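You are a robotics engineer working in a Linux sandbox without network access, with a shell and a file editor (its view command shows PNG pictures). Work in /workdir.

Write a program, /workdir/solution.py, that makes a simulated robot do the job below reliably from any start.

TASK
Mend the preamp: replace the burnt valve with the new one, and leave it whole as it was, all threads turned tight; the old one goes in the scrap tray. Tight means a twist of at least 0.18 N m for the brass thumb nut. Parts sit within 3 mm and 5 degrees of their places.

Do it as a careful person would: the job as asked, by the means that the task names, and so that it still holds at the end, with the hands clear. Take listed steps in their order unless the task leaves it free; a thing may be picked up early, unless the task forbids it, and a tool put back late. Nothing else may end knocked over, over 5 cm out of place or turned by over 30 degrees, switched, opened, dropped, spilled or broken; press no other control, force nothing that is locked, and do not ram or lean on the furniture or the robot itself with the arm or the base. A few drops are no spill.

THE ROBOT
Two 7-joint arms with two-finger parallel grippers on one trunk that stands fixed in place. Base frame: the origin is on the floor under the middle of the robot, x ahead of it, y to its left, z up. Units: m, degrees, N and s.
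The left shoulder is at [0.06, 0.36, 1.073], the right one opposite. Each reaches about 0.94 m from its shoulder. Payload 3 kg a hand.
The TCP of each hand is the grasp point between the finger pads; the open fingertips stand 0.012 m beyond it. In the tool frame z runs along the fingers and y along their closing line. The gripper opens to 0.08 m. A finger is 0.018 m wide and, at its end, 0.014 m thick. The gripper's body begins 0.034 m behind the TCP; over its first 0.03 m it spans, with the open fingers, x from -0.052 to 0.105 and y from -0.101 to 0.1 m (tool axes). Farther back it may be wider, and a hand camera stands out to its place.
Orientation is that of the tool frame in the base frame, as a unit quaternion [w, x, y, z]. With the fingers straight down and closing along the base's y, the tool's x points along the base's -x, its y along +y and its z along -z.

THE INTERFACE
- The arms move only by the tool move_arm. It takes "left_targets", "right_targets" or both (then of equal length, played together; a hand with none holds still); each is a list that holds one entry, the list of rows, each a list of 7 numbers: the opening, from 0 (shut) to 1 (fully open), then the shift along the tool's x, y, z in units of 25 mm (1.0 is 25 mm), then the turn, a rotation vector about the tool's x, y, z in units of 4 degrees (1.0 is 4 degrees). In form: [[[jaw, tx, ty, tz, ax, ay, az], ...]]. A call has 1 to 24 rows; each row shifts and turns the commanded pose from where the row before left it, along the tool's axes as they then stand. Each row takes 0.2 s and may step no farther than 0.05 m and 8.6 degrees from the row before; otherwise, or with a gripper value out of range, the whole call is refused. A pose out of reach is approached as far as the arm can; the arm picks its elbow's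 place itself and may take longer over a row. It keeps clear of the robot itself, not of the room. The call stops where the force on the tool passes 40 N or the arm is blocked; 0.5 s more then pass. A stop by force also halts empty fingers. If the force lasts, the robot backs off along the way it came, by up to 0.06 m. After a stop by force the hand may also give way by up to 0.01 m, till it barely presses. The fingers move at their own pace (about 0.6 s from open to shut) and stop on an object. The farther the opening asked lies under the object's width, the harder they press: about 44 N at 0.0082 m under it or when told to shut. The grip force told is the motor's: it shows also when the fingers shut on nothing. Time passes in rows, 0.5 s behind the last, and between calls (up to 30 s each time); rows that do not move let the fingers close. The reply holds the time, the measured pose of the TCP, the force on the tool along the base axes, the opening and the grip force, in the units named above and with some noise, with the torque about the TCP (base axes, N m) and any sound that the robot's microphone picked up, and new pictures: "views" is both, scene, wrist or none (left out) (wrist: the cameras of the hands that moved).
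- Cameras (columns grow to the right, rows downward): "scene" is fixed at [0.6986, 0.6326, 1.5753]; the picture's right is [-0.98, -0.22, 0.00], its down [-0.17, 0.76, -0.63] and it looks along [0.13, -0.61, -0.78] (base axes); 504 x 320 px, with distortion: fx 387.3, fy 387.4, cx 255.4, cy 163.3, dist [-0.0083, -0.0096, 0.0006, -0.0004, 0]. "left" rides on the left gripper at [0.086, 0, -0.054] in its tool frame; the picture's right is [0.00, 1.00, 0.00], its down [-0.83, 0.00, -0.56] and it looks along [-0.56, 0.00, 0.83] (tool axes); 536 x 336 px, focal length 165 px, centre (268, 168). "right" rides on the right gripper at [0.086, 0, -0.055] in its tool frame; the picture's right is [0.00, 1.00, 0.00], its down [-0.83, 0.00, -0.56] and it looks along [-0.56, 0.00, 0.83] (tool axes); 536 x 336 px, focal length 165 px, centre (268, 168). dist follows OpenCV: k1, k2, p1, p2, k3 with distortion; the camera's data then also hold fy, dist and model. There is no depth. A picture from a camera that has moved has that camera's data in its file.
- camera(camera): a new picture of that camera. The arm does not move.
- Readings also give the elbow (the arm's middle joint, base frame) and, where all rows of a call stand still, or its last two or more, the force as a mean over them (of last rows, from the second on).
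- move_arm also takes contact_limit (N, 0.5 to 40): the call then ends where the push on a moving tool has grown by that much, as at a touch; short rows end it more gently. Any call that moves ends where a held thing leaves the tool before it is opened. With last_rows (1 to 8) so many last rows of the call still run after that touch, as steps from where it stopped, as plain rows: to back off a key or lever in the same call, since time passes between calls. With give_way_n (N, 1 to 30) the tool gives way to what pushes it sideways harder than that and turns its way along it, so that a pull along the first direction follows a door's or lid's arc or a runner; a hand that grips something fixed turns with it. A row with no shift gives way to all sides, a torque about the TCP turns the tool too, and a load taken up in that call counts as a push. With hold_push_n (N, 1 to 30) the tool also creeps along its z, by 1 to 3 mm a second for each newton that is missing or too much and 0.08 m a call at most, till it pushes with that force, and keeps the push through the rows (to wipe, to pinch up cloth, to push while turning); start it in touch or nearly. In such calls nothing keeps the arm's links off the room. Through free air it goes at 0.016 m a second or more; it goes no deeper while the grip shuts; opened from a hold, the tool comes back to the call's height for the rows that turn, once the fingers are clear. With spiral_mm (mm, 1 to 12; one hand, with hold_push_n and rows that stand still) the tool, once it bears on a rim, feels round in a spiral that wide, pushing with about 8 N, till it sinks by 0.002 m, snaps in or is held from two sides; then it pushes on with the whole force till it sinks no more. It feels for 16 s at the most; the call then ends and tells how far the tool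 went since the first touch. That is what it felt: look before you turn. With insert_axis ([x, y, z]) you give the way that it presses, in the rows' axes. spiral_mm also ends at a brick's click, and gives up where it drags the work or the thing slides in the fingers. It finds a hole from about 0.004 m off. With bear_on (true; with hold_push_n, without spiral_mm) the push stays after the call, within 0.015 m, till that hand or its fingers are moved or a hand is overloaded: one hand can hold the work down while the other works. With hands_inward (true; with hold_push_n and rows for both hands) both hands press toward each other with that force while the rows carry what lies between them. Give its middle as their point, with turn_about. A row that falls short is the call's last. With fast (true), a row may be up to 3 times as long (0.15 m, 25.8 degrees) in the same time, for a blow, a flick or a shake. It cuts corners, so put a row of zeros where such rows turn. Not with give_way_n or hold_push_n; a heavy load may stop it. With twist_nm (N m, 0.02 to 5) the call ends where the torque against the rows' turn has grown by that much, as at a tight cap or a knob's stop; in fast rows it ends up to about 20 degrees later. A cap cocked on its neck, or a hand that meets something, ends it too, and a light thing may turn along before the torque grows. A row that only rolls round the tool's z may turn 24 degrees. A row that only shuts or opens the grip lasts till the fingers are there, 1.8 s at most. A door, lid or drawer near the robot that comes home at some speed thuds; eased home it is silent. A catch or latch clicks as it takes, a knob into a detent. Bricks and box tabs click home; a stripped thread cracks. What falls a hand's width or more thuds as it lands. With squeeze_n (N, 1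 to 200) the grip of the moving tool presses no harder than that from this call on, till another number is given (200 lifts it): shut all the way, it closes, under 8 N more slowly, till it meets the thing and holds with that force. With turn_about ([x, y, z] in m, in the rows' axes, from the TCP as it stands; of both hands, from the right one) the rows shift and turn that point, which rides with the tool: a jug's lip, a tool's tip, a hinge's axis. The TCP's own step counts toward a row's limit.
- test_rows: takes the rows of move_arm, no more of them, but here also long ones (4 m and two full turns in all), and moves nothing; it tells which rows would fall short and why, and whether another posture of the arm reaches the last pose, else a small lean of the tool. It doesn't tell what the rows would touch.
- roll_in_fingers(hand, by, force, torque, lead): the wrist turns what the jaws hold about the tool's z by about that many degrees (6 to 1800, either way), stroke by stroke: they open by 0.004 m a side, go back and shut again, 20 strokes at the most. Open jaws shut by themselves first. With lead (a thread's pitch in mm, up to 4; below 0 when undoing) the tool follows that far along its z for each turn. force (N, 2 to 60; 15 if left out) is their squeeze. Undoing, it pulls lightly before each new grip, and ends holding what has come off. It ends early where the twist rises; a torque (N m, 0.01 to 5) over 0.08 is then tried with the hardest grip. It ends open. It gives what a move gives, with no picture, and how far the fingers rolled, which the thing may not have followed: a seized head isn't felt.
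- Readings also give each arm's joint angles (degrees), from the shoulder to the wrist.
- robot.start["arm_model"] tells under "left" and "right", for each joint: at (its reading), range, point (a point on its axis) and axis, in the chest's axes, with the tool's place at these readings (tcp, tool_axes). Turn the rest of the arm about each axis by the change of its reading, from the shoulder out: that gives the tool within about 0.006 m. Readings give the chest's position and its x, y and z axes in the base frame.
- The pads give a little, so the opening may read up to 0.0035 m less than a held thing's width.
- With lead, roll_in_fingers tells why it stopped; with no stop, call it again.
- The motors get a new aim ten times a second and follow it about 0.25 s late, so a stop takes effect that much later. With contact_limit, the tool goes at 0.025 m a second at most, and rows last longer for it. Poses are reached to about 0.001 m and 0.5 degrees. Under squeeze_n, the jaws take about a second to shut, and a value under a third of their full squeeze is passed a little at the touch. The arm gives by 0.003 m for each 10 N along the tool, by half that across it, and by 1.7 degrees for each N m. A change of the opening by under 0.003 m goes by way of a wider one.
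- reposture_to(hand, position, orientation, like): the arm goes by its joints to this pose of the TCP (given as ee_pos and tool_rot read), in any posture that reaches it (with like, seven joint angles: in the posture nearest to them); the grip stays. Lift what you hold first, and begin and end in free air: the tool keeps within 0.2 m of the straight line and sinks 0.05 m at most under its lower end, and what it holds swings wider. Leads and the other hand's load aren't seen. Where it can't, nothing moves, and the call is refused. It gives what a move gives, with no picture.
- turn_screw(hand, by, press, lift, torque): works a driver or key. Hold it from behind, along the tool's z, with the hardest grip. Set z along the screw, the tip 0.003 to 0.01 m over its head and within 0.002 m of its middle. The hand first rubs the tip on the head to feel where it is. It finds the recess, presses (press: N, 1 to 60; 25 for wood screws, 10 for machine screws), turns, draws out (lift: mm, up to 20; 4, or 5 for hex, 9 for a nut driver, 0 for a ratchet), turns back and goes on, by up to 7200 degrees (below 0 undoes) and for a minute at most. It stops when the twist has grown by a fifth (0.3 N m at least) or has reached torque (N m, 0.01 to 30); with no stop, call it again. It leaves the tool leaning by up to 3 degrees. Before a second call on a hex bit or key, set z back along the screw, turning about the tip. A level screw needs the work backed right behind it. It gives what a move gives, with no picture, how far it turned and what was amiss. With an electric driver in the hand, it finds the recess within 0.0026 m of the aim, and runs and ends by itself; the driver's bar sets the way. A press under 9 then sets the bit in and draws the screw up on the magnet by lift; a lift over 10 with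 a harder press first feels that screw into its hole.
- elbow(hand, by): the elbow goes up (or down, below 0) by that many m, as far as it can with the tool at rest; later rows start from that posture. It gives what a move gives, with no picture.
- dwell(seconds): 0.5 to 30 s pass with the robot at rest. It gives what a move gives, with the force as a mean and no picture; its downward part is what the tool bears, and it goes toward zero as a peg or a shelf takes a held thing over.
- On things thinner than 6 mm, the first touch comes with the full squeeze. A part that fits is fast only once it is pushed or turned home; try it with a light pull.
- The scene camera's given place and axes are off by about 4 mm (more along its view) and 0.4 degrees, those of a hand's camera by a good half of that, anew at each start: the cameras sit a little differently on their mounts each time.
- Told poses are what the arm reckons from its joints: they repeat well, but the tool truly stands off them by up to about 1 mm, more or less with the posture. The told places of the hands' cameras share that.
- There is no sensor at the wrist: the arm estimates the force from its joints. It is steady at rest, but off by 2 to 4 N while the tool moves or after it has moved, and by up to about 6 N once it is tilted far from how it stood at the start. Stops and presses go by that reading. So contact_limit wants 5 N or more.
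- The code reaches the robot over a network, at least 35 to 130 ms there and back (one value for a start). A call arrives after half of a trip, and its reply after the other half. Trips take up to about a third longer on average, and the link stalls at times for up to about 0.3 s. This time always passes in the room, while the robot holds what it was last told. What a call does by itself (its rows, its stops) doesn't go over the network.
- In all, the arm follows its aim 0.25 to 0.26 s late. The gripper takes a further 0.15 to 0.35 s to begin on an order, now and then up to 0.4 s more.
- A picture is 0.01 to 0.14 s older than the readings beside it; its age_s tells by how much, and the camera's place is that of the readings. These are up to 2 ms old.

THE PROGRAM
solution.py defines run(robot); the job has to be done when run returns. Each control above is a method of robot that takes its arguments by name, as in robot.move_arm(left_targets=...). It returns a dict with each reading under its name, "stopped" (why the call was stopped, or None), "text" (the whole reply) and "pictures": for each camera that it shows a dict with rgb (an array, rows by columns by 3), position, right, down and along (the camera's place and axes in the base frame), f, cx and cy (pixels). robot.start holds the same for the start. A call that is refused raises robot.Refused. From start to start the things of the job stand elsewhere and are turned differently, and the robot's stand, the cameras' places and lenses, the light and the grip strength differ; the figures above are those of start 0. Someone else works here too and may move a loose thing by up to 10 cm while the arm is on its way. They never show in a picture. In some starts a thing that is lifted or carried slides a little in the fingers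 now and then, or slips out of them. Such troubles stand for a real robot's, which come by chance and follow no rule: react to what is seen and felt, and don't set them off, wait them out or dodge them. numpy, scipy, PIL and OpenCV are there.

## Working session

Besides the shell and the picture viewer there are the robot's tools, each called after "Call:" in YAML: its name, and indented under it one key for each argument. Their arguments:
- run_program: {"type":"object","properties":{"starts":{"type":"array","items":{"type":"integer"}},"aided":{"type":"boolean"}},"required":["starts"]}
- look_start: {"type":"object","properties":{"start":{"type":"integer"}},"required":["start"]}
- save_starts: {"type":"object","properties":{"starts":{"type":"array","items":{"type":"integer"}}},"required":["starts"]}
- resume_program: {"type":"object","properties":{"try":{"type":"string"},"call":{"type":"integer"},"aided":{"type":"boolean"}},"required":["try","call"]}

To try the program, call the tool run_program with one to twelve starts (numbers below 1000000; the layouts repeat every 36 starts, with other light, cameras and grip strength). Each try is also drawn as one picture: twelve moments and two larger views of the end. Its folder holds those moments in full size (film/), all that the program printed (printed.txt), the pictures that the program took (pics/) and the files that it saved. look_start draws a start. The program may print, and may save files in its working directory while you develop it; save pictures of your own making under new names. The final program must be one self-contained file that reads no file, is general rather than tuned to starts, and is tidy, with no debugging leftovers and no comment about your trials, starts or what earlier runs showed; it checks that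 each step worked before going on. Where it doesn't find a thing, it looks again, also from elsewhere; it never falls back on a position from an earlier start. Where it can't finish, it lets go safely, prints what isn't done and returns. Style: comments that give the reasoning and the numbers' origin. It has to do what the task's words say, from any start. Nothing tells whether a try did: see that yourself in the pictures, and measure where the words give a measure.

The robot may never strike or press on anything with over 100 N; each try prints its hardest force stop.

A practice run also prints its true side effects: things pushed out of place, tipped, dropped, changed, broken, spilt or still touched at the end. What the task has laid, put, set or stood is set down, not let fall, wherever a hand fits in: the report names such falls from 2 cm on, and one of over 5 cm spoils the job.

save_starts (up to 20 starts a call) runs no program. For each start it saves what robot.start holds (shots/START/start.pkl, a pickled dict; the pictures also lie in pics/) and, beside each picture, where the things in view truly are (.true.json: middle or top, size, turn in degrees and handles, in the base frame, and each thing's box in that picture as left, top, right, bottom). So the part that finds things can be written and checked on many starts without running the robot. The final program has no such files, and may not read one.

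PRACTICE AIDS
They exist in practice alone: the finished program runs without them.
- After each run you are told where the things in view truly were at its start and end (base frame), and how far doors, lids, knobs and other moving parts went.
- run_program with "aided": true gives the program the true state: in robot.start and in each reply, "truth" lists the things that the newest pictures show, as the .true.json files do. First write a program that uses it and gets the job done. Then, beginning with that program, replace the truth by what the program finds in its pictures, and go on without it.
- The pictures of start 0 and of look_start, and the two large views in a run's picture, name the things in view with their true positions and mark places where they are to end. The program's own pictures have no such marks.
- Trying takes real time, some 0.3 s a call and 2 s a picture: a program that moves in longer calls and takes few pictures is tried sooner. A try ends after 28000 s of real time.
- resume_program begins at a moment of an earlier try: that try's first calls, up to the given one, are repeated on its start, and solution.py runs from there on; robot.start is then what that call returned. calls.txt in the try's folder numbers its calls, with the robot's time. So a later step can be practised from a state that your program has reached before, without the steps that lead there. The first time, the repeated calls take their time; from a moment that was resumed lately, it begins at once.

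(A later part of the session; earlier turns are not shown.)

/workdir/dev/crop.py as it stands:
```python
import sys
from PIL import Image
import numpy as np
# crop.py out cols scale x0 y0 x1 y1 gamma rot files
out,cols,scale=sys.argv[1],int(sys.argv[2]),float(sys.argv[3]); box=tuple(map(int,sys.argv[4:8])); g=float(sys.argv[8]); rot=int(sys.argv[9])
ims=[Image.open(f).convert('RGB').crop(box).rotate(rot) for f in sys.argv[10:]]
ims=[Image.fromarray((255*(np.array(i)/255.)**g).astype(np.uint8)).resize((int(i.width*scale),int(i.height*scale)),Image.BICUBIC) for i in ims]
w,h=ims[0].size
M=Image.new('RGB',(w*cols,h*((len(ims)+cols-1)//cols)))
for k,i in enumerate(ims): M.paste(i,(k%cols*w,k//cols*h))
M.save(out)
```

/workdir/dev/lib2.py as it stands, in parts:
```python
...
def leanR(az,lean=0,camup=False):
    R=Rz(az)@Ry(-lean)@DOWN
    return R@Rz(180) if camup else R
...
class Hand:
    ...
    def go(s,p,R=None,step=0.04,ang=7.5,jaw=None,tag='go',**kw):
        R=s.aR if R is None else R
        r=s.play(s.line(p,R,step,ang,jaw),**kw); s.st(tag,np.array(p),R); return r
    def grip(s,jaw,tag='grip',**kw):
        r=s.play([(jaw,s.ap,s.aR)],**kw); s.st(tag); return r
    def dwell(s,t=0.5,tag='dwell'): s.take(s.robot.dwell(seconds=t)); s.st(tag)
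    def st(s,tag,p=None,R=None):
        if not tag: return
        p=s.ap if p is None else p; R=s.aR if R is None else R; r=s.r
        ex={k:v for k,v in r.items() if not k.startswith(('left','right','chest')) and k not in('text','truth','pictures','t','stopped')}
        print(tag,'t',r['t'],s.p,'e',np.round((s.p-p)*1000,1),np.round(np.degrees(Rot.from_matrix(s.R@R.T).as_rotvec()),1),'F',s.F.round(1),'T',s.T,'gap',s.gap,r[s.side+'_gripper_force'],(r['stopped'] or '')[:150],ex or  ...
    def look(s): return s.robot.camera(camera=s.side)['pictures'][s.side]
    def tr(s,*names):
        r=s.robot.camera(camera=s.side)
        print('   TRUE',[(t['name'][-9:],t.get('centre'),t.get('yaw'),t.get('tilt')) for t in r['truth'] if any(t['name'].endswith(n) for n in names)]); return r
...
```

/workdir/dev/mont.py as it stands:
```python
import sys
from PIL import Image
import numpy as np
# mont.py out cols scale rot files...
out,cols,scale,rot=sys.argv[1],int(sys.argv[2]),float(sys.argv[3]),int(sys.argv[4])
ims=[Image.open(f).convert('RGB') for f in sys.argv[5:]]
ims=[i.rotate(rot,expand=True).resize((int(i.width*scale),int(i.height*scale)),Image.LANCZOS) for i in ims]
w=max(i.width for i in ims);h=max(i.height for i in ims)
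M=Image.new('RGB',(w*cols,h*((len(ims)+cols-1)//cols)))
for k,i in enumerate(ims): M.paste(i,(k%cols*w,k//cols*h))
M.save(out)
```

Call:
resume_program:
  try: "009_start0"
  call: 125
  aided: true

```text
start 0: the program ran to its end; ended at 401 s after 45 calls; force stops 0; side effects: valve shield is still touched; picture: runs/010_start0/film.png
truly, at the start (base frame, m): preamp middle [0.81, 0.107, 0.777], turned -98.0 degrees; valve cage middle [0.78, 0.131, 0.811], turned -98.0 degrees; new valve middle [0.815, 0.333, 0.75], turned -100.0 degrees; valve shield can middle [0.78, 0.131, 0.807], turned -98.0 degrees; brass thumb nut middle [0.789, 0.197, 0.787], turned -98.0 degrees; brass thumb nut middle [0.77, 0.066, 0.787], turned -98.0 degrees; scrap tray top [0.801, -0.172, 0.724], turned -99.0 degrees; spare valve tray middle [0.815, 0.333, 0.729], turned -100.0 degrees; preamp gain knob middle [0.73, 0.126, 0.747], turned to 47.0 degrees (shut 0.0, open 300.0)
truly, at the end (base frame, m): preamp middle [0.809, 0.108, 0.777], turned -97.0 degrees; valve cage middle [0.663, 0.129, 0.755], turned -89.0 degrees; new valve middle [0.815, 0.333, 0.75], turned -100.0 degrees; valve shield can middle [0.778, 0.132, 0.897], turned -97.0 degrees; brass thumb nut middle [0.662, 0.27, 0.728], turned -95.0 degrees; brass thumb nut middle [0.659, 0.399, 0.728], turned -67.0 degrees; burnt valve middle [0.778, 0.132, 0.803], turned -97.0 degrees; scrap tray top [0.801, -0.172, 0.724], turned -99.0 degrees; preamp gain knob middle [0.728, 0.126, 0.747], turned to 47.0 degrees (shut 0.0, open 300.0); preamp bass knob middle [0.722, 0.081, 0.747], turned to 65.0 degrees (shut 0.0, open 300.0); preamp level knob middle [0.716, 0.037, 0.747], turned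 to 83.0 degrees (shut 0.0, open 300.0); spare valve tray middle [0.815, 0.333, 0.729], turned -100.0 degrees; scrap tray middle [0.801, -0.172, 0.734], turned -99.0 degrees; preamp leaflet middle [1.153, 0.093, 0.853], turned -95.0 degrees
truly, parts that move: preamp gain knob turns from 0 (shut) to 300 (open) degrees: 47 at the start, 47 to 47 on the way, 47 at the end; preamp bass knob turns from 0 (shut) to 300 (open) degrees: 65 at the start, 65 to 65 on the way, 65 at the end; preamp level knob turns from 0 (shut) to 300 (open) degrees: 83 at the start, 83 to 83 on the way, 83 at the end
1  0.  -0.2] [-0.1  0.2  0. ] F [-0.9 -0.6  0. ] T [-0.02 -0.13  0.24] gap 0.0559 0.1  
grip t 389.2 [0.7788 0.1324 0.8199] e [-0.   0.5 -0.1] [0.  0.1 0. ] F [-0.2 -0.7 -0.4] T [-0.04 -0.09  0.16] gap 0.0328 17.6  
dwell t 390.3 [0.7788 0.1324 0.8199] e [-0.   0.5 -0.1] [0.  0.1 0. ] F [-0.1 -0.8 -0.1] T [-0.04 -0.08  0.16] gap 0.0328 17.3  
go t 391.1 [0.7788 0.1324 0.82  ] e [-0.   0.5 -2. ] [0.  0.1 0. ] F [ 0.8 -1.1 -4.1] T [-0.09 -0.14  0.16] gap 0.0328 17.8  
   TRUE [('preamp', [0.809, 0.108, 0.777], -97.0, 0), ('hield can', [0.778, 0.132, 0.807], -97.0, 0)]
go t 392.1 [0.7792 0.1323 0.8244] e [0.3 0.5 0.4] [0.  0.1 0. ] F [-0.7  0.2 -1.1] T [-0.25 -0.1   0.16] gap 0.0328 17.4  {'heard': 'pop'}
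   TRUE [('preamp', [0.809, 0.108, 0.777], -97.0, 0), ('hield can', [0.778, 0.132, 0.811], -97.0, 0)]
go t 393.2 [0.7789 0.1324 0.8254] e [ 0.   0.5 -0.6] [0.  0.1 0. ] F [-0.8  0.  -0.8] T [-0.18 -0.13  0.23] gap 0.0328 17.7  
   TRUE [('preamp', [0.809, 0.108, 0.777], -97.0, 0), ('hield can', [0.778, 0.132, 0.813], -97.0, 0)]
go t 394.2 [0.779  0.1321 0.8274] e [ 0.1  0.3 -0.6] [0.  0.1 0. ] F [-0.5 -0.5 -0.8] T [-0.1  -0.12  0.2 ] gap 0.0328 17.8  
   TRUE [('preamp', [0.809, 0.108, 0.777], -97.0, 0), ('hield can', [0.778, 0.132, 0.815], -97.0, 0)]
go t 395.1 [0.779  0.1324 0.8301] e [0.1 0.5 0.1] [0.  0.1 0. ] F [ 0.1 -1.  -1.6] T [-0.04 -0.02  0.21] gap 0.0328 17.4  
   TRUE [('preamp', [0.809, 0.108, 0.777], -97.0, 0), ('hield can', [0.778, 0.132, 0.817], -97.0, 0)]
go t 396.1 [0.7789 0.1323 0.8323] e [0.  0.5 0.3] [0.  0.1 0. ] F [ 0.3 -1.1 -1.7] T [-0.07 -0.03  0.22] gap 0.0328 17.5  
   TRUE [('preamp', [0.809, 0.108, 0.777], -97.0, 0), ('hield can', [0.778, 0.132, 0.819], -97.0, 0)]
go t 397.1 [0.7788 0.1324 0.8342] e [-0.   0.5  0.2] [0.  0.1 0. ] F [ 0.3 -1.  -1.3] T [-0.11  0.04  0.17] gap 0.0328 17.5  
   TRUE [('preamp', [0.809, 0.108, 0.777], -97.0, 0), ('hield can', [0.778, 0.132, 0.822], -97.0, 0)]
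go t 398.0 [0.7792 0.1323 0.8351] e [ 0.3  0.5 -0.9] [0.  0.1 0. ] F [ 0.2 -0.5 -1.7] T [-0.11  0.05  0.13] gap 0.0328 17.5  
   TRUE [('preamp', [0.809, 0.108, 0.777], -97.0, 0), ('hield can', [0.778, 0.132, 0.822], -97.0, 0)]
go t 400.4 [0.779  0.132  0.9084] e [ 0.1  0.2 -1.6] [0.  0.2 0. ] F [-0.7  0.4 -0.8] T [-0.22 -0.18  0.16] gap 0.0328 17.4  
   TRUE [('preamp', [0.809, 0.108, 0.777], -97.0, 0), ('new valve', [0.815, 0.333, 0.75], -100.0, 0), ('hield can', [0.778, 0.132, 0.896], -97.0, 0), ('rnt valve', [0.778, 0.132, 0.803], -97.0, 0)]
```

```bash
cd /workdir; head -c 5000 runs/010_start0/printed.txt; ls runs/010_start0/pics; tail -3 runs/010_start0/calls.txt
```

```text
[0.77885 0.13185 0.     ] -98.42537539147764
go t 363.9 [0.7786 0.1311 0.931 ] e [-0.3 -0.8  1. ] [-0.1  0.4 -0.1] F [ 0.6  0.  -1.8] T [-0.21 -0.04  0.16] gap 0.0797 0.2  
   TRUE [('preamp', [0.809, 0.108, 0.777], -97.0, 0), ('alve cage', [0.778, 0.132, 0.811], -97.0, 0), ('hield can', [0.778, 0.132, 0.807], -97.0, 0)]
go t 365.7 [0.7791 0.1324 0.831 ] e [0.2 0.5 1. ] [-0.1  0.2 -0.1] F [-0.1  0.3 -0.5] T [-0.07 -0.1   0.1 ] gap 0.0797 0.0  
grip t 368.3 [0.7786 0.1315 0.8304] e [-0.3 -0.3  0.4] [-0.1  0.2 -0.1] F [-0.5  0.2 -0.1] T [-0.24 -0.2   0.14] gap 0.054 17.4  
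dwell t 369.6 [0.7786 0.1315 0.8304] e [-0.3 -0.3  0.4] [-0.1  0.2  0. ] F [-0.8  0.6  0.4] T [-0.28 -0.23  0.15] gap 0.054 17.4  
go t 370.6 [0.7783 0.1315 0.8353] e [-0.6 -0.3  0.3] [-0.1  0.2 -0.1] F [ 0.5  0.3 -1.9] T [-0.17  0.05  0.17] gap 0.054 17.3  
dwell t 371.7 [0.7784 0.1316 0.8352] e [-0.5 -0.3  0.2] [-0.1  0.2 -0.1] F [ 0.2  0.3 -2. ] T [-0.17  0.    0.16] gap 0.054 17.4  
go t 373.0 [0.779  0.1314 0.8509] e [ 0.1 -0.5  0.9] [-0.1  0.2 -0.1] F [ 0.4  0.1 -2.6] T [-0.2   0.06  0.19] gap 0.054 16.8  
   TRUE [('alve cage', [0.778, 0.131, 0.831], -98.0, 0), ('hield can', [0.778, 0.132, 0.807], -97.0, 0)]
go t 374.5 [0.7789 0.1321 0.9303] e [0.  0.3 0.3] [-0.1  0.4 -0.1] F [ 0.6  0.2 -2.8] T [-0.18  0.08 -0.05] gap 0.054 16.9  
   TRUE [('preamp', [0.809, 0.108, 0.777], -97.0, 0), ('alve cage', [0.778, 0.131, 0.912], -98.0, 0), ('hield can', [0.778, 0.132, 0.807], -97.0, 0)]
go t 376.8 [0.6664 0.1297 0.9309] e [ 1.4 -0.3  0.9] [-0.2  0.2 -0.2] F [-0.8 -0.3 -1.2] T [-0.07 -0.16  0.18] gap 0.054 17.4  
go t 379.0 [0.665  0.1301 0.7865] e [0.  0.1 1.5] [-0.2  0.2 -0.2] F [-0.2 -0.8 -2.1] T [-0.1  -0.06  0.08] gap 0.054 17.4  
go t 381.4 [0.6644 0.1297 0.7744] e [-0.6 -0.3  6.4] [-0.2  0.1 -0.1] F [-0.4 -0.1  0.7] T [-0.25 -0.1   0.12] gap 0.054 16.9 stopped in row 9 (left hand): the force on the tool changed by as much as was asked; the commanded pose now lies on the row's line, as far along as th {'stopped in row 9 (left hand)': "the force on the tool changed by as much as was asked; the commanded pose now lies on the row's line, as far along as the tool got"}
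grip t 382.6 [0.6644 0.1296 0.7744] e [ 0.  -0.1  0. ] [-0.  -0.  -0.1] F [-0.6 -0.3  0.9] T [-0.27 -0.09  0.12] gap 0.08 0.0  
go t 384.1 [0.6654 0.13   0.9301] e [0.4 0.  0.1] [ 0.1 -0.  -0.1] F [-0.3 -0.5 -1.7] T [ 0.15 -0.11  0.06] gap 0.08 0.1  
   TRUE [('preamp', [0.809, 0.108, 0.777], -97.0, 0), ('alve cage', [0.663, 0.129, 0.755], -89.0, 0), ('hield can', [0.778, 0.132, 0.807], -97.0, 0)]
go t 385.4 [0.7792 0.1309 0.9003] e [ 0.3 -1.   0.3] [ 0.4  0.2 -0.2] F [-0.2 -0.7  0.7] T [-0.11 -0.11  0.18] gap 0.08 0.0  
   TRUE [('new valve', [0.815, 0.333, 0.75], -100.0, 0), ('hield can', [0.778, 0.132, 0.807], -97.0, 0), ('rnt valve', [0.778, 0.132, 0.803], -97.0, 0)]
go t 387.2 [0.779  0.1319 0.8198] e [ 0.1  0.  -0.2] [-0.1  0.2  0. ] F [-0.9 -0.6  0. ] T [-0.02 -0.13  0.24] gap 0.0559 0.1  
grip t 389.2 [0.7788 0.1324 0.8199] e [-0.   0.5 -0.1] [0.  0.1 0. ] F [-0.2 -0.7 -0.4] T [-0.04 -0.09  0.16] gap 0.0328 17.6  
dwell t 390.3 [0.7788 0.1324 0.8199] e [-0.   0.5 -0.1] [0.  0.1 0. ] F [-0.1 -0.8 -0.1] T [-0.04 -0.08  0.16] gap 0.0328 17.3  
go t 391.1 [0.7788 0.1324 0.82  ] e [-0.   0.5 -2. ] [0.  0.1 0. ] F [ 0.8 -1.1 -4.1] T [-0.09 -0.14  0.16] gap 0.0328 17.8  
   TRUE [('preamp', [0.809, 0.108, 0.777], -97.0, 0), ('hield can', [0.778, 0.132, 0.807], -97.0, 0)]
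go t 392.1 [0.7792 0.1323 0.8244] e [0.3 0.5 0.4] [0.  0.1 0. ] F [-0.7  0.2 -1.1] T [-0.25 -0.1   0.16] gap 0.0328 17.4  {'heard': 'pop'}
   TRUE [('preamp', [0.809, 0.108, 0.777], -97.0, 0), ('hield can', [0.778, 0.132, 0.811], -97.0, 0)]
go t 393.2 [0.7789 0.1324 0.8254] e [ 0.   0.5 -0.6] [0.  0.1 0. ] F [-0.8  0.  -0.8] T [-0.18 -0.13  0.23] gap 0.0328 17.7  
   TRUE [('preamp', [0.809, 0.108, 0.777], -97.0, 0), ('hield can', [0.778, 0.132, 0.813], -97.0, 0)]
go t 394.2 [0.779  0.1321 0.8274] e [ 0.1  0.3 -0.6] [0.  0.1 0. ] F [-0.5 -0.5 -0.8] T [-0.1  -0.12  0.2 ] gap 0.0328 17.8  
   TRUE [('preamp', [0.809, 0.108, 0.777], -97.0, 0), ('hield can', [0.778, 0.132, 0.815], -97.0, 0)]
go t 395.1 [0.779  0.1324 0.8301] e [0.1 0.5 0.1] [0.  0.1 0. ] F [ 0.1 -1.  -1.6] T [-0.04 -0.02  0.21] gap 0.0328 17.4  
   TRUE [('preamp', [0.809, 0.108, 0.777], -97.0, 0), ('hield can', [0.778, 0.132, 0.817], -97.0, 0)]
go t 396.1 [0.7789 0.1323 0.8323] e [0.  0.5 0.3] [0.  0.1 0. ] F [ 0.3 -1.1 -1.7] T [-0.07 -0.03  0.22] gap 0.0328 17.5  
   TRUE [('preamp', [0.809, 0.108, 0.777], -97.0, 0), ('hield can', [0.778, 0.132, 0.819], -97.0, 0)]
go t 397.1 [0.7788 0.1324 0.8342] e [-0.   0.5  0.2] [0.  0.1 0. ] F [ 0.3 -1.  -1.3] T [-0.11  0.04  0.17] gap 0.0328 17.5  
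   TRUE [('preamp', [0.809, 0.108, 0.777], -97.0, 0), ('hield can', [0.778, 0.132, 0.822], -97.0, 0)]
go t 398.0 [0.7792 0.1323 0.8351] e [ 0.3  0.5 -0.9] [0.  0.1 0. ] F [ 0.2 -0.5 -1.7] T [-0.11  0.05  0.13] gap 0.0328 17.5  
   TRUE [('preamp', [0.809, 0.108165_left.json
165_left.png
167_left.json
167_left.png
173_left.json
173_left.png
175_left.json
175_left.png
176_scene.json
176_scene.png
182_left.json
182_left.png
184_left.json
184_left.png
185_scene.json
185_scene.png
187_left.json
187_left.png
191_left.json
191_left.png
193_left.json
193_left.png
195_left.json
195_left.png
197_left.json
197_left.png
199_left.json
199_left.png
201_left.json
201_left.png
203_left.json
203_left.png
205_left.json
205_left.png
207_left.json
207_left.png
208_scene.json
208_scene.png
168 400.4 s move_arm
169 400.5 s camera
170 400.6 s camera
```

View /workdir/runs/010_start0/film.png

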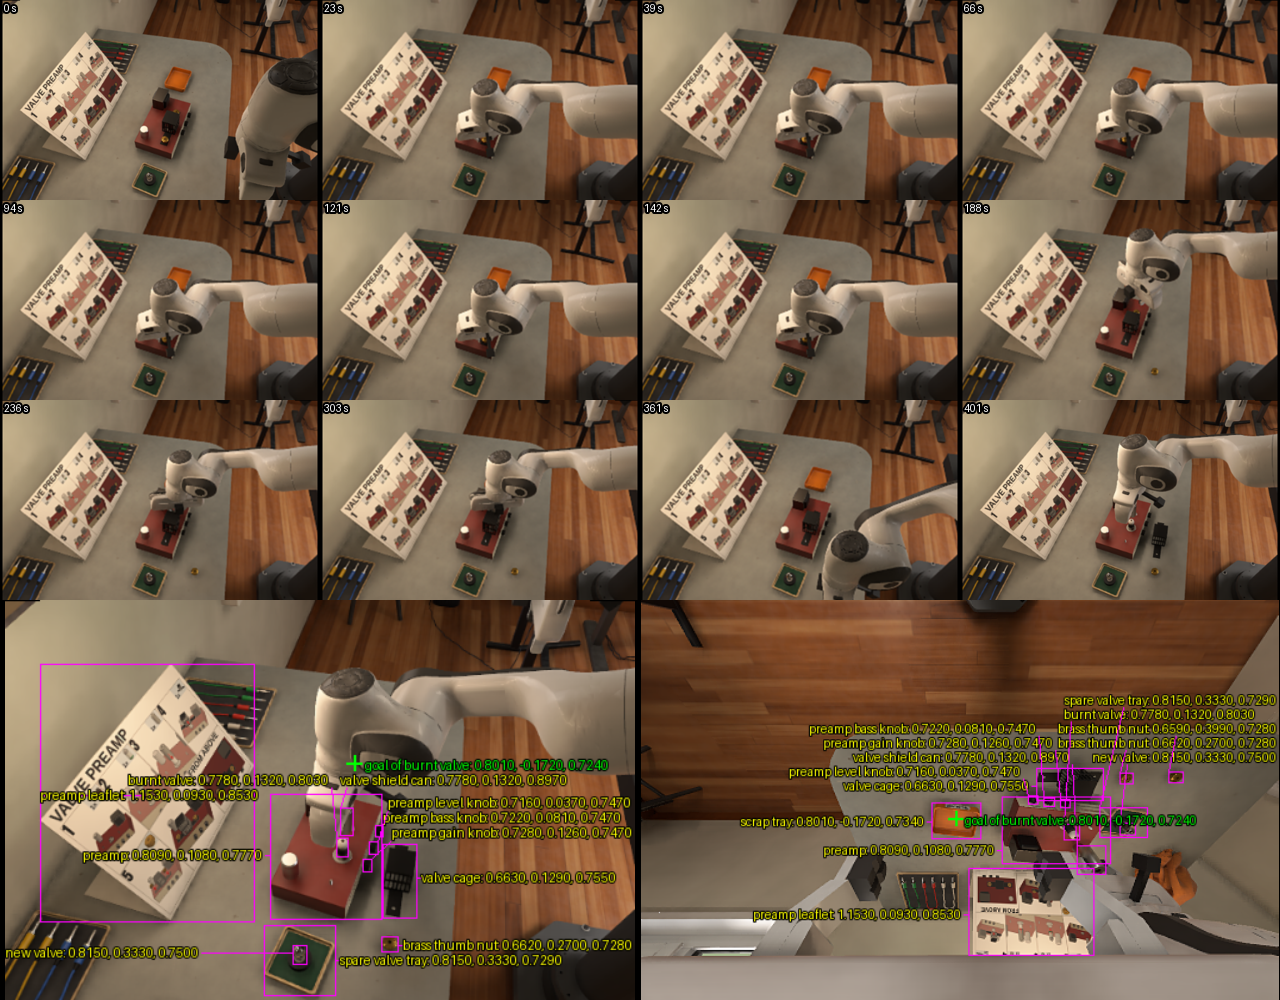

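```bash
cd /workdir; P=runs/010_start0/pics; python3 dev/mont.py m0.png 2 1.4 180 $P/165_left.png $P/175_left.png $P/182_left.png $P/184_left.png $P/187_left.png $P/207_left.png
```

```text
(no output)
```

View /workdir/m0.png

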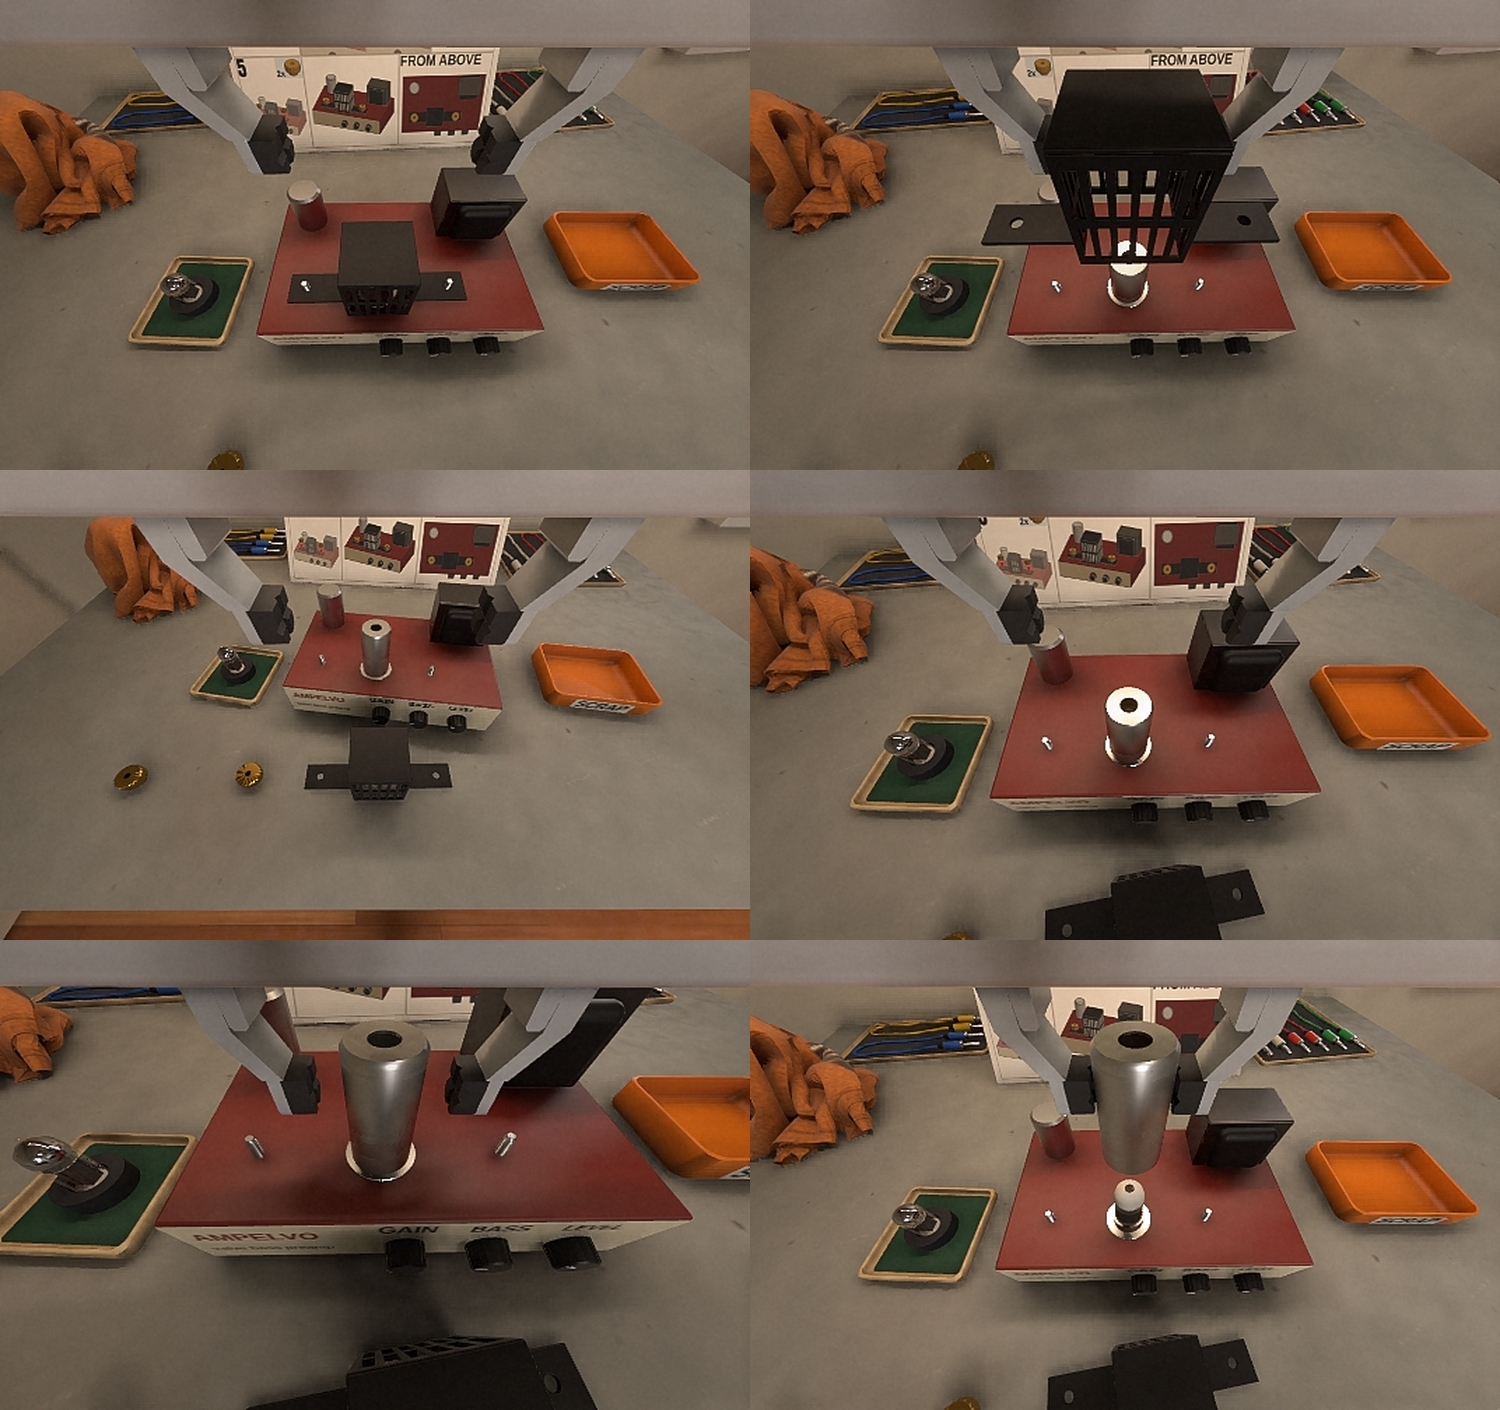

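```bash
cd /workdir; cat > dev/e9.py <<'EOF'
def run(robot):
    H=Hand(robot,'left'); H.jaw=0
    c=np.array([0.7785,0.132,0]); psi=-7.5; R0=leanR(psi)
    s=np.array([0.72,0.47,0]); H.go(s+0.91*UP,leanR(0)); H.go(s+0.77*UP); H.go(s+0.755*UP,step=0.002,contact_limit=5); H.grip(0.06); H.go(s+0.91*UP); H.tr('can')
    H.go(c+0.9*UP,R0); H.tr('valve'); 
    H.go(c+0.812*UP,step=0.02,jaw=0.045); H.look(); H.grip(0,squeeze_n=15); H.dwell()
    for i in range(1,7):
        H.go(c+(0.812+0.002*i)*UP); H.tr('rnt valve','preamp')
    H.go(c+0.86*UP,step=0.01); H.tr('valve','preamp')
    H.go(c+0.86*UP+[0.05,0,0]); H.look(); 
    H.go(c+0.90*UP+[0.05,0,0]); H.look(); 
    s=np.array([0.66,-0.02,0]); H.go(s+0.9*UP,leanR(0));  H.look(); H.go(s+0.765*UP); H.go(s+0.748*UP,step=0.002,contact_limit=5); H.grip(0.05); H.tr('rnt valve'); H.go(s+0.9*UP); H.tr('rnt valve')
    H.go(c+0.9*UP,R0); H.go(c+0.82*UP+[0.02,0,0]); H.look();H.go(c+0.80*UP+[0.03,0,0]); H.look(); H.go(c+0.9*UP)
    n=np.array([0.815,0.333,0]); H.go(n+0.9*UP,leanR(-10)); H.go(n+0.80*UP); H.look(); H.go(n+0.759*UP,jaw=0.045,step=0.01); H.look(); H.grip(0); H.dwell()
    for i in range(1,5):
        H.go(n+(0.759+0.003*i)*UP); H.tr('new valve','tray')
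    H.go(n+0.8*UP); H.look(); H.go(n+0.88*UP); H.look()
EOF
cat dev/lib2.py dev/e9.py > solution.py; sed -i "s/(r\['stopped'\] or '')\[:150\],ex or '')/(r['stopped'] or '')[:70],{k:v for k,v in ex.items() if not k.startswith('stopped')} or '')/" dev/lib2.py; cat dev/lib2.py dev/e9.py > solution.py
```

```text
(no output)
```

Call:
resume_program:
  try: "010_start0"
  call: 168
  aided: true

```text
start 0: the program ran to its end; ended at 458 s after 63 calls; force stops 0; side effects: valve new is still touched; picture: runs/011_start0/film.png
truly, at the start (base frame, m): preamp middle [0.81, 0.107, 0.777], turned -98.0 degrees; valve cage middle [0.78, 0.131, 0.811], turned -98.0 degrees; new valve middle [0.815, 0.333, 0.75], turned -100.0 degrees; valve shield can middle [0.78, 0.131, 0.807], turned -98.0 degrees; brass thumb nut middle [0.789, 0.197, 0.787], turned -98.0 degrees; brass thumb nut middle [0.77, 0.066, 0.787], turned -98.0 degrees; scrap tray top [0.801, -0.172, 0.724], turned -99.0 degrees; spare valve tray middle [0.815, 0.333, 0.729], turned -100.0 degrees; preamp gain knob middle [0.73, 0.126, 0.747], turned to 47.0 degrees (shut 0.0, open 300.0)
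truly, at the end (base frame, m): preamp middle [0.809, 0.108, 0.777], turned -97.0 degrees; valve cage middle [0.663, 0.129, 0.755], turned -89.0 degrees; new valve middle [0.815, 0.333, 0.871], turned -100.0 degrees; valve shield can middle [0.72, 0.47, 0.749], turned -89.0 degrees; brass thumb nut middle [0.662, 0.27, 0.728], turned -95.0 degrees; brass thumb nut middle [0.659, 0.399, 0.728], turned -67.0 degrees; burnt valve middle [0.659, -0.02, 0.745], turned -90.0 degrees; scrap tray top [0.801, -0.172, 0.724], turned -99.0 degrees; spare valve tray middle [0.815, 0.333, 0.729], turned -100.0 degrees; preamp gain knob middle [0.728, 0.126, 0.747], turned to 47.0 degrees (shut 0.0, open 300.0); preamp bass knob middle [0.722, 0.081, 0.747], turned to 65.0 degrees (shut 0.0, open 300.0); preamp level knob middle [0.716, 0.037, 0.747], turned to 83.0 degrees (shut 0.0, open 300.0); orange t-shirt middle [1.048, 0.572, 0.755], its own corners (two of the hem, then the upper outer ends) [[1.053, 0.652, 0.722], [1.071, 0.576, 0.721], [0.95, 0.555, 0.721], [1.121, 0.632, 0.723]], the middle of its top edge [0.996, 0.48, 0.722], 17% lying open; preamp leaflet middle [1.153, 0.093, 0.853], turned -95.0 degrees; blue patch plug middle [1.201, 0.399, 0.732], turned 0.0 degrees
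truly, parts that move: preamp gain knob turns from 0 (shut) to 300 (open) degrees: 47 at the start, 47 to 47 on the way, 47 at the end; preamp bass knob turns from 0 (shut) to 300 (open) degrees: 65 at the start, 65 to 65 on the way, 65 at the end; preamp level knob turns from 0 (shut) to 300 (open) degrees: 83 at the start, 83 to 83 on the way, 83 at the end
)]
go t 438.4 [0.7779 0.1321 0.9015] e [-0.6  0.1  1.5] [-0.1  0.   0.2] F [-0.5 -1.  -0.6] T [-0.09 -0.21  0.07] gap 0.0503 0.1  
go t 439.7 [0.7982 0.133  0.8197] e [-0.3  1.  -0.3] [ 0.2 -0.   0.3] F [-0.7 -0.9  0. ] T [-0.05 -0.07  0.12] gap 0.0503 0.1  
go t 440.8 [0.8074 0.1323 0.8006] e [-1.1  0.3  0.6] [ 0.2 -0.1  0.3] F [-0.9  0.3 -0.4] T [-0.06 -0.06  0.06] gap 0.0503 0.1  
go t 442.3 [0.7772 0.1317 0.9004] e [-1.3 -0.3  0.4] [ 0.2 -0.2  0.3] F [-0.1  0.1  0.2] T [-0.28  0.01  0.16] gap 0.0503 0.1  
go t 444.2 [0.8131 0.3328 0.9011] e [-1.9 -0.2  1.1] [ 0.1 -0.1  0.2] F [-1.3 -1.  -0.1] T [ 0.   -0.24  0.06] gap 0.0503 0.0  
go t 445.4 [0.8138 0.3334 0.8023] e [-1.2  0.4  2.3] [ 0.3 -0.1  0.2] F [-1.1 -0.7  1. ] T [-0.24 -0.24  0.03] gap 0.0503 0.1  
go t 447.9 [0.814  0.3338 0.7608] e [-1.   0.8  1.8] [ 0.2 -0.   0.2] F [-1.3 -0.6  0.8] T [-0.14 -0.06  0.14] gap 0.0448 0.1  
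grip t 450.9 [0.814  0.3338 0.7608] e [-1.   0.8  1.8] [ 0.2 -0.   0.2] F [-1.3 -0.6  0.5] T [-0.15 -0.06  0.14] gap 0.0214 12.0  
dwell t 452.1 [0.814  0.3338 0.7609] e [-1.   0.8  1.9] [ 0.2 -0.   0.2] F [-1.4 -0.6  0.4] T [-0.13 -0.08  0.14] gap 0.0214 12.5  
go t 452.9 [0.8138 0.3338 0.7627] e [-1.2  0.8  0.7] [ 0.2 -0.   0.2] F [-1.8  0.  -0.2] T [-0.14 -0.14  0.13] gap 0.0214 12.3  
   TRUE [('new valve', [0.815, 0.333, 0.752], -100.0, 0), ('crap tray', None, -99.0, None), ('alve tray', [0.815, 0.333, 0.729], -100.0, 0)]
go t 453.8 [0.8139 0.3339 0.766 ] e [-1.1  0.9  1. ] [ 0.2 -0.   0.2] F [-1.3  0.  -0.6] T [-0.18 -0.11  0.18] gap 0.0214 12.3  
   TRUE [('new valve', [0.815, 0.333, 0.756], -100.0, 0), ('crap tray', None, -99.0, None), ('alve tray', [0.815, 0.333, 0.729], -100.0, 0)]
go t 454.8 [0.8143 0.3338 0.7692] e [-0.7  0.8  1.2] [ 0.2 -0.   0.2] F [-1.  -0.1 -0.3] T [-0.2  -0.14  0.12] gap 0.0214 12.4  
   TRUE [('new valve', [0.815, 0.333, 0.759], -100.0, 0), ('crap tray', None, -99.0, None), ('alve tray', [0.815, 0.333, 0.729], -100.0, 0)]
go t 455.8 [0.814  0.3339 0.7724] e [-1.   0.9  1.4] [ 0.2 -0.   0.2] F [-1.   0.   0.3] T [-0.14 -0.17  0.12] gap 0.0214 12.2  
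   TRUE [('new valve', [0.815, 0.333, 0.762], -100.0, 0), ('crap tray', None, -99.0, None), ('alve tray', [0.815, 0.333, 0.729], -100.0, 0)]
go t 456.9 [0.8135 0.3332 0.8014] e [-1.5  0.2  1.4] [ 0.2 -0.1  0.2] F [-0.6 -0.7 -0.1] T [-0.09 -0.17  0.07] gap 0.0214 12.3  
go t 458.2 [0.8133 0.3333 0.8816] e [-1.7  0.3  1.6] [ 0.2 -0.1  0.2] F [-0.1 -0.5 -1.1] T [-0.06 -0.08  0.25] gap 0.0214 12.2
```

```bash
cd /workdir; head -c 5500 runs/011_start0/printed.txt | cut -c1-220; ls runs/011_start0/pics | grep png | tr '\n' ' '; tail -3 runs/011_start0/calls.txt
```

```text
go t 402.8 [0.7206 0.47   0.9106] e [0.6 0.  0.6] [ 0.2 -0.1  0. ] F [ 0.4 -1.1 -0.1] T [0.  0.  0.1] gap 0.0328 16.7  
go t 404.4 [0.7208 0.47   0.7702] e [0.8 0.  0.2] [ 0.1 -0.1 -0. ] F [-0.3  0.8  0.3] T [-0.16 -0.14  0.37] gap 0.0328 17.2  
go t 406.4 [0.7208 0.47   0.762 ] e [0.8 0.  7. ] [ 0.1 -0.1 -0. ] F [-0.6 -0.6  1.1] T [ 0.14 -0.27  0.23] gap 0.0328 17.6 stopped in row 7 (left hand): the force on the tool changed by as much 
grip t 407.8 [0.7209 0.4699 0.7619] e [ 0.1 -0.1 -0.1] [0. 0. 0.] F [-0.6 -0.8  1. ] T [ 0.14 -0.27  0.24] gap 0.0598 0.0  
go t 409.2 [0.72   0.4704 0.9099] e [ 0.   0.4 -0.1] [-0.  -0.   0.1] F [-0.4 -0.5 -1.2] T [-0.16 -0.12  0.1 ] gap 0.0598 0.1  
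   TRUE [('hield can', [0.72, 0.47, 0.749], -89.0, 0)]
go t 411.8 [0.7781 0.1324 0.9001] e [-0.4  0.4  0.1] [0.5 0.2 0. ] F [1.  0.2 0.4] T [-0.2  -0.02  0.28] gap 0.0598 0.0  
   TRUE [('new valve', [0.815, 0.333, 0.75], -100.0, 0), ('rnt valve', [0.778, 0.132, 0.803], -97.0, 0)]
go t 413.6 [0.7782 0.1321 0.8117] e [-0.3  0.1 -0.3] [ 0.1 -0.2  0. ] F [-1.2  0.3 -0.2] T [-0.3  -0.18  0.16] gap 0.0448 0.1  
grip t 416.4 [0.7782 0.1323 0.8119] e [-0.3  0.3 -0.1] [ 0.1 -0.2  0. ] F [-1.1  0.3 -0.4] T [-0.32 -0.14  0.21] gap 0.0214 11.8  
dwell t 417.5 [0.7782 0.1323 0.8119] e [-0.3  0.3 -0.1] [ 0.1 -0.2  0. ] F [-1.   0.3 -0.3] T [-0.31 -0.14  0.19] gap 0.0214 12.2  
go t 418.4 [0.7782 0.1323 0.8119] e [-0.3  0.3 -2.1] [ 0.1 -0.2  0. ] F [ 0.2 -0.2 -4.5] T [-0.3  -0.16  0.19] gap 0.0214 12.0  
   TRUE [('preamp', [0.809, 0.108, 0.777], -97.0, 0), ('rnt valve', [0.778, 0.132, 0.803], -97.0, 0)]
go t 419.3 [0.7781 0.1324 0.8132] e [-0.4  0.4 -2.8] [ 0.1 -0.2  0. ] F [-0.3  0.3 -7.9] T [-0.36 -0.12  0.21] gap 0.0214 11.9  
   TRUE [('preamp', [0.809, 0.108, 0.777], -97.0, 0), ('rnt valve', [0.778, 0.132, 0.805], -97.0, 0)]
go t 420.3 [0.7781 0.1321 0.8149] e [-0.4  0.1 -3.1] [ 0.1 -0.2  0. ] F [-1.3 -0.1 -8.7] T [-0.28 -0.17  0.2 ] gap 0.0214 12.0  
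   TRUE [('preamp', [0.809, 0.108, 0.777], -97.0, 0), ('rnt valve', [0.778, 0.132, 0.808], -97.0, 0)]
go t 421.3 [0.7781 0.1322 0.8201] e [-0.4  0.2  0.1] [ 0.1 -0.2  0. ] F [-1.1 -0.4 -2.2] T [-0.18  0.04  0.2 ] gap 0.0214 12.5  {'heard': 'pop'}
   TRUE [('preamp', [0.809, 0.108, 0.777], -97.0, 0), ('rnt valve', [0.778, 0.132, 0.811], -97.0, 0)]
go t 422.2 [0.7783 0.1324 0.8211] e [-0.2  0.4 -0.9] [ 0.1 -0.2  0. ] F [-0.2 -0.6 -2.2] T [-0.22  0.02  0.18] gap 0.0214 12.1  
   TRUE [('preamp', [0.809, 0.108, 0.777], -97.0, 0), ('rnt valve', [0.778, 0.132, 0.813], -97.0, 0)]
go t 423.2 [0.778  0.1324 0.8236] e [-0.5  0.4 -0.4] [ 0.1 -0.2  0. ] F [ 0.  -0.9 -2.8] T [-0.15  0.01  0.15] gap 0.0214 12.4  
   TRUE [('preamp', [0.809, 0.108, 0.777], -97.0, 0), ('rnt valve', [0.778, 0.132, 0.815], -97.0, 0)]
go t 425.0 [0.7781 0.1326 0.8599] e [-0.4  0.6 -0.1] [ 0.1 -0.2  0. ] F [-0.1 -0.6 -0.5] T [-0.24  0.03  0.21] gap 0.0214 12.1  
   TRUE [('preamp', [0.809, 0.108, 0.777], -97.0, 0), ('new valve', [0.815, 0.333, 0.75], -100.0, 0), ('rnt valve', [0.778, 0.132, 0.851], -97.0, 0)]
go t 426.1 [0.8282 0.1322 0.8597] e [-0.3  0.2 -0.3] [ 0.2 -0.1  0. ] F [-1.5 -0.7  0.6] T [-0.17 -0.21  0.09] gap 0.0214 12.1  
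go t 427.2 [0.828  0.133  0.8995] e [-0.5  1.  -0.5] [-0.  -0.1  0. ] F [-1.2 -1.1 -1.7] T [-0.06 -0.16  0.23] gap 0.0214 12.3  
go t 429.8 [ 0.659  -0.0197  0.8995] e [-1.   0.3 -0.5] [-0.2  0.  -0.2] F [-0.2 -0.3 -0.7] T [-0.1  -0.02  0.19] gap 0.0214 11.8  
go t 431.4 [ 0.6599 -0.0196  0.7652] e [-0.1  0.4  0.2] [-0.2  0.1 -0.2] F [-1.5  0.2  0.2] T [-0.34 -0.16  0.27] gap 0.0214 11.8  
go t 433.6 [ 0.6597 -0.0194  0.7538] e [-0.3  0.6  5.8] [-0.2  0.1 -0.2] F [-0.6  0.8  1. ] T [-0.26 -0.21  0.17] gap 0.0214 12.0 stopped in row 8 (left hand): the force on the tool changed by as much 
grip t 435.0 [ 0.6597 -0.0193  0.7537] e [ 0.   0.1 -0.1] [0. 0. 0.] F [-0.6  0.7  0.7] T [-0.25 -0.2   0.16] gap 0.0503 0.0  
   TRUE [('rnt valve', [0.659, -0.02, 0.745], -90.0, 0)]
go t 436.6 [ 0.6594 -0.0205  0.9003] e [-0.6 -0.5  0.3] [-0.  -0.1  0. ] F [-0.1 -1.5 -0.7] T [-0.01 -0.1   0.  ] gap 0.0503 0.1  
   TRUE [('rnt valve', [0.659, -0.02, 0.745], -90.0, 0)]
go t 438.4 [0.7779 0.1321 0.9015] e [-0.6  0.1  1.5] [-0.1  0.   0.2] F [-0.5 -1.  -0.6] T [-0.09 -0.21  0.07] gap 0.0503 0.1  
go t 439.7 [0.7982 0.133  0.8197] e [-0.3  1.  -0.3] [ 0.2 -0.   0.3] F [-0.7 -0.9  0. ] T [-0.05 -0.07  0.12] gap 0.0503 0.1  
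go t 440.8 [0.8074 0.1323 0.8006] e [-1.1  0.3  0.6] [ 0.2 -0.1  0.3] F [-0.9  0.3 -0.4] T [-0.06 -0.06  0.06] gap 0.0503 0.1  
go t 442.3 [0.7772 0.1317 0.9004] e [-1.3 -0.3  0.4] [ 0.2 -0.2  0.3] F [-0.1  0.1  0.2] T [-0.28  0.01  0.16] gap 0.0503 0.1  
go t 444.2 [0.8131 0.3328 0.9011] e [-1.9 -0.2  1.1] [ 0.1 -0.1  0.2] F [-1.3 -1.  -0.1] T [ 0.   -0.24  0.06] gap 0.0503 0.0  
go t 445.4 [0.8138 0.3334 0.8023] e [-1.2  0.4  2.3] [ 0.3 -0.1  0.2] F [-1.1 -0.7  1. ] T [-0.24 -0.24  0.03] gap 0.0503 0.1  
go t 447.9 [0.814  0.3338 0.7608] e [-1.   0.8  1.8] [ 0.2 -0.   0.2] F [-1.3 -0.6  0.8] T [-0.14 -0.06  0.14] gap 0.0448 0.1  
grip t 450.9 [0.814  0.3338 0.7608] e [-1.   0.8  1.8] [ 0.2 -0.   0.2] F [-1.3 -0.6  0.5] T [-0.15 -0.06  0.14] gap 0.0214 12.0  
dwell t 452.1 [0.814  0.3338 0.7609] e [-1.   0.8  1.9] [ 0.2 -0.   0.2] F [-1.4 -0.6  0.4] T [-0.13 -0.08  0.14] gap 0.0214 12.5  
go t 452.9 [0.8138 0.3338 0.7627] e [-1.2  0.8  0.7] [ 0.2 -0.   0.2] F [-1.8  0.  -0.2] T [-0.14 -0.14  0.13] gap 0.0214 12.3  
   TRUE [('new valve', [0.815, 0.333, 0.752], -100.0, 0), ('crap tra
215_left.png 217_left.png 219_left.png 223_left.png 225_left.png 227_left.png 229_left.png 232_left.png 234_left.png 236_left.png 238_left.png 240_left.png 242_left.png 246_left.png 248_left.png 251_left.png 253_left.png 258_left.png 260_left.png 264_left.png 266_left.png 268_left.png 270_left.png 272_left.png 274_left.png 229 457.0 s camera
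230 458.2 s move_arm
231 458.3 s camera
```

```bash
cd /workdir; P=runs/011_start0/pics; python3 dev/crop.py m0.png 3 2.6 168 110 368 300 0.8 180 $P/219_left.png $P/234_left.png $P/236_left.png $P/238_left.png $P/246_left.png $P/251_left.png $P/253_left.png $P/258_left.png $P/260_left.png $P/272_left.png $P/274_left.png $P/248_left.png
```

```text
(no output)
```

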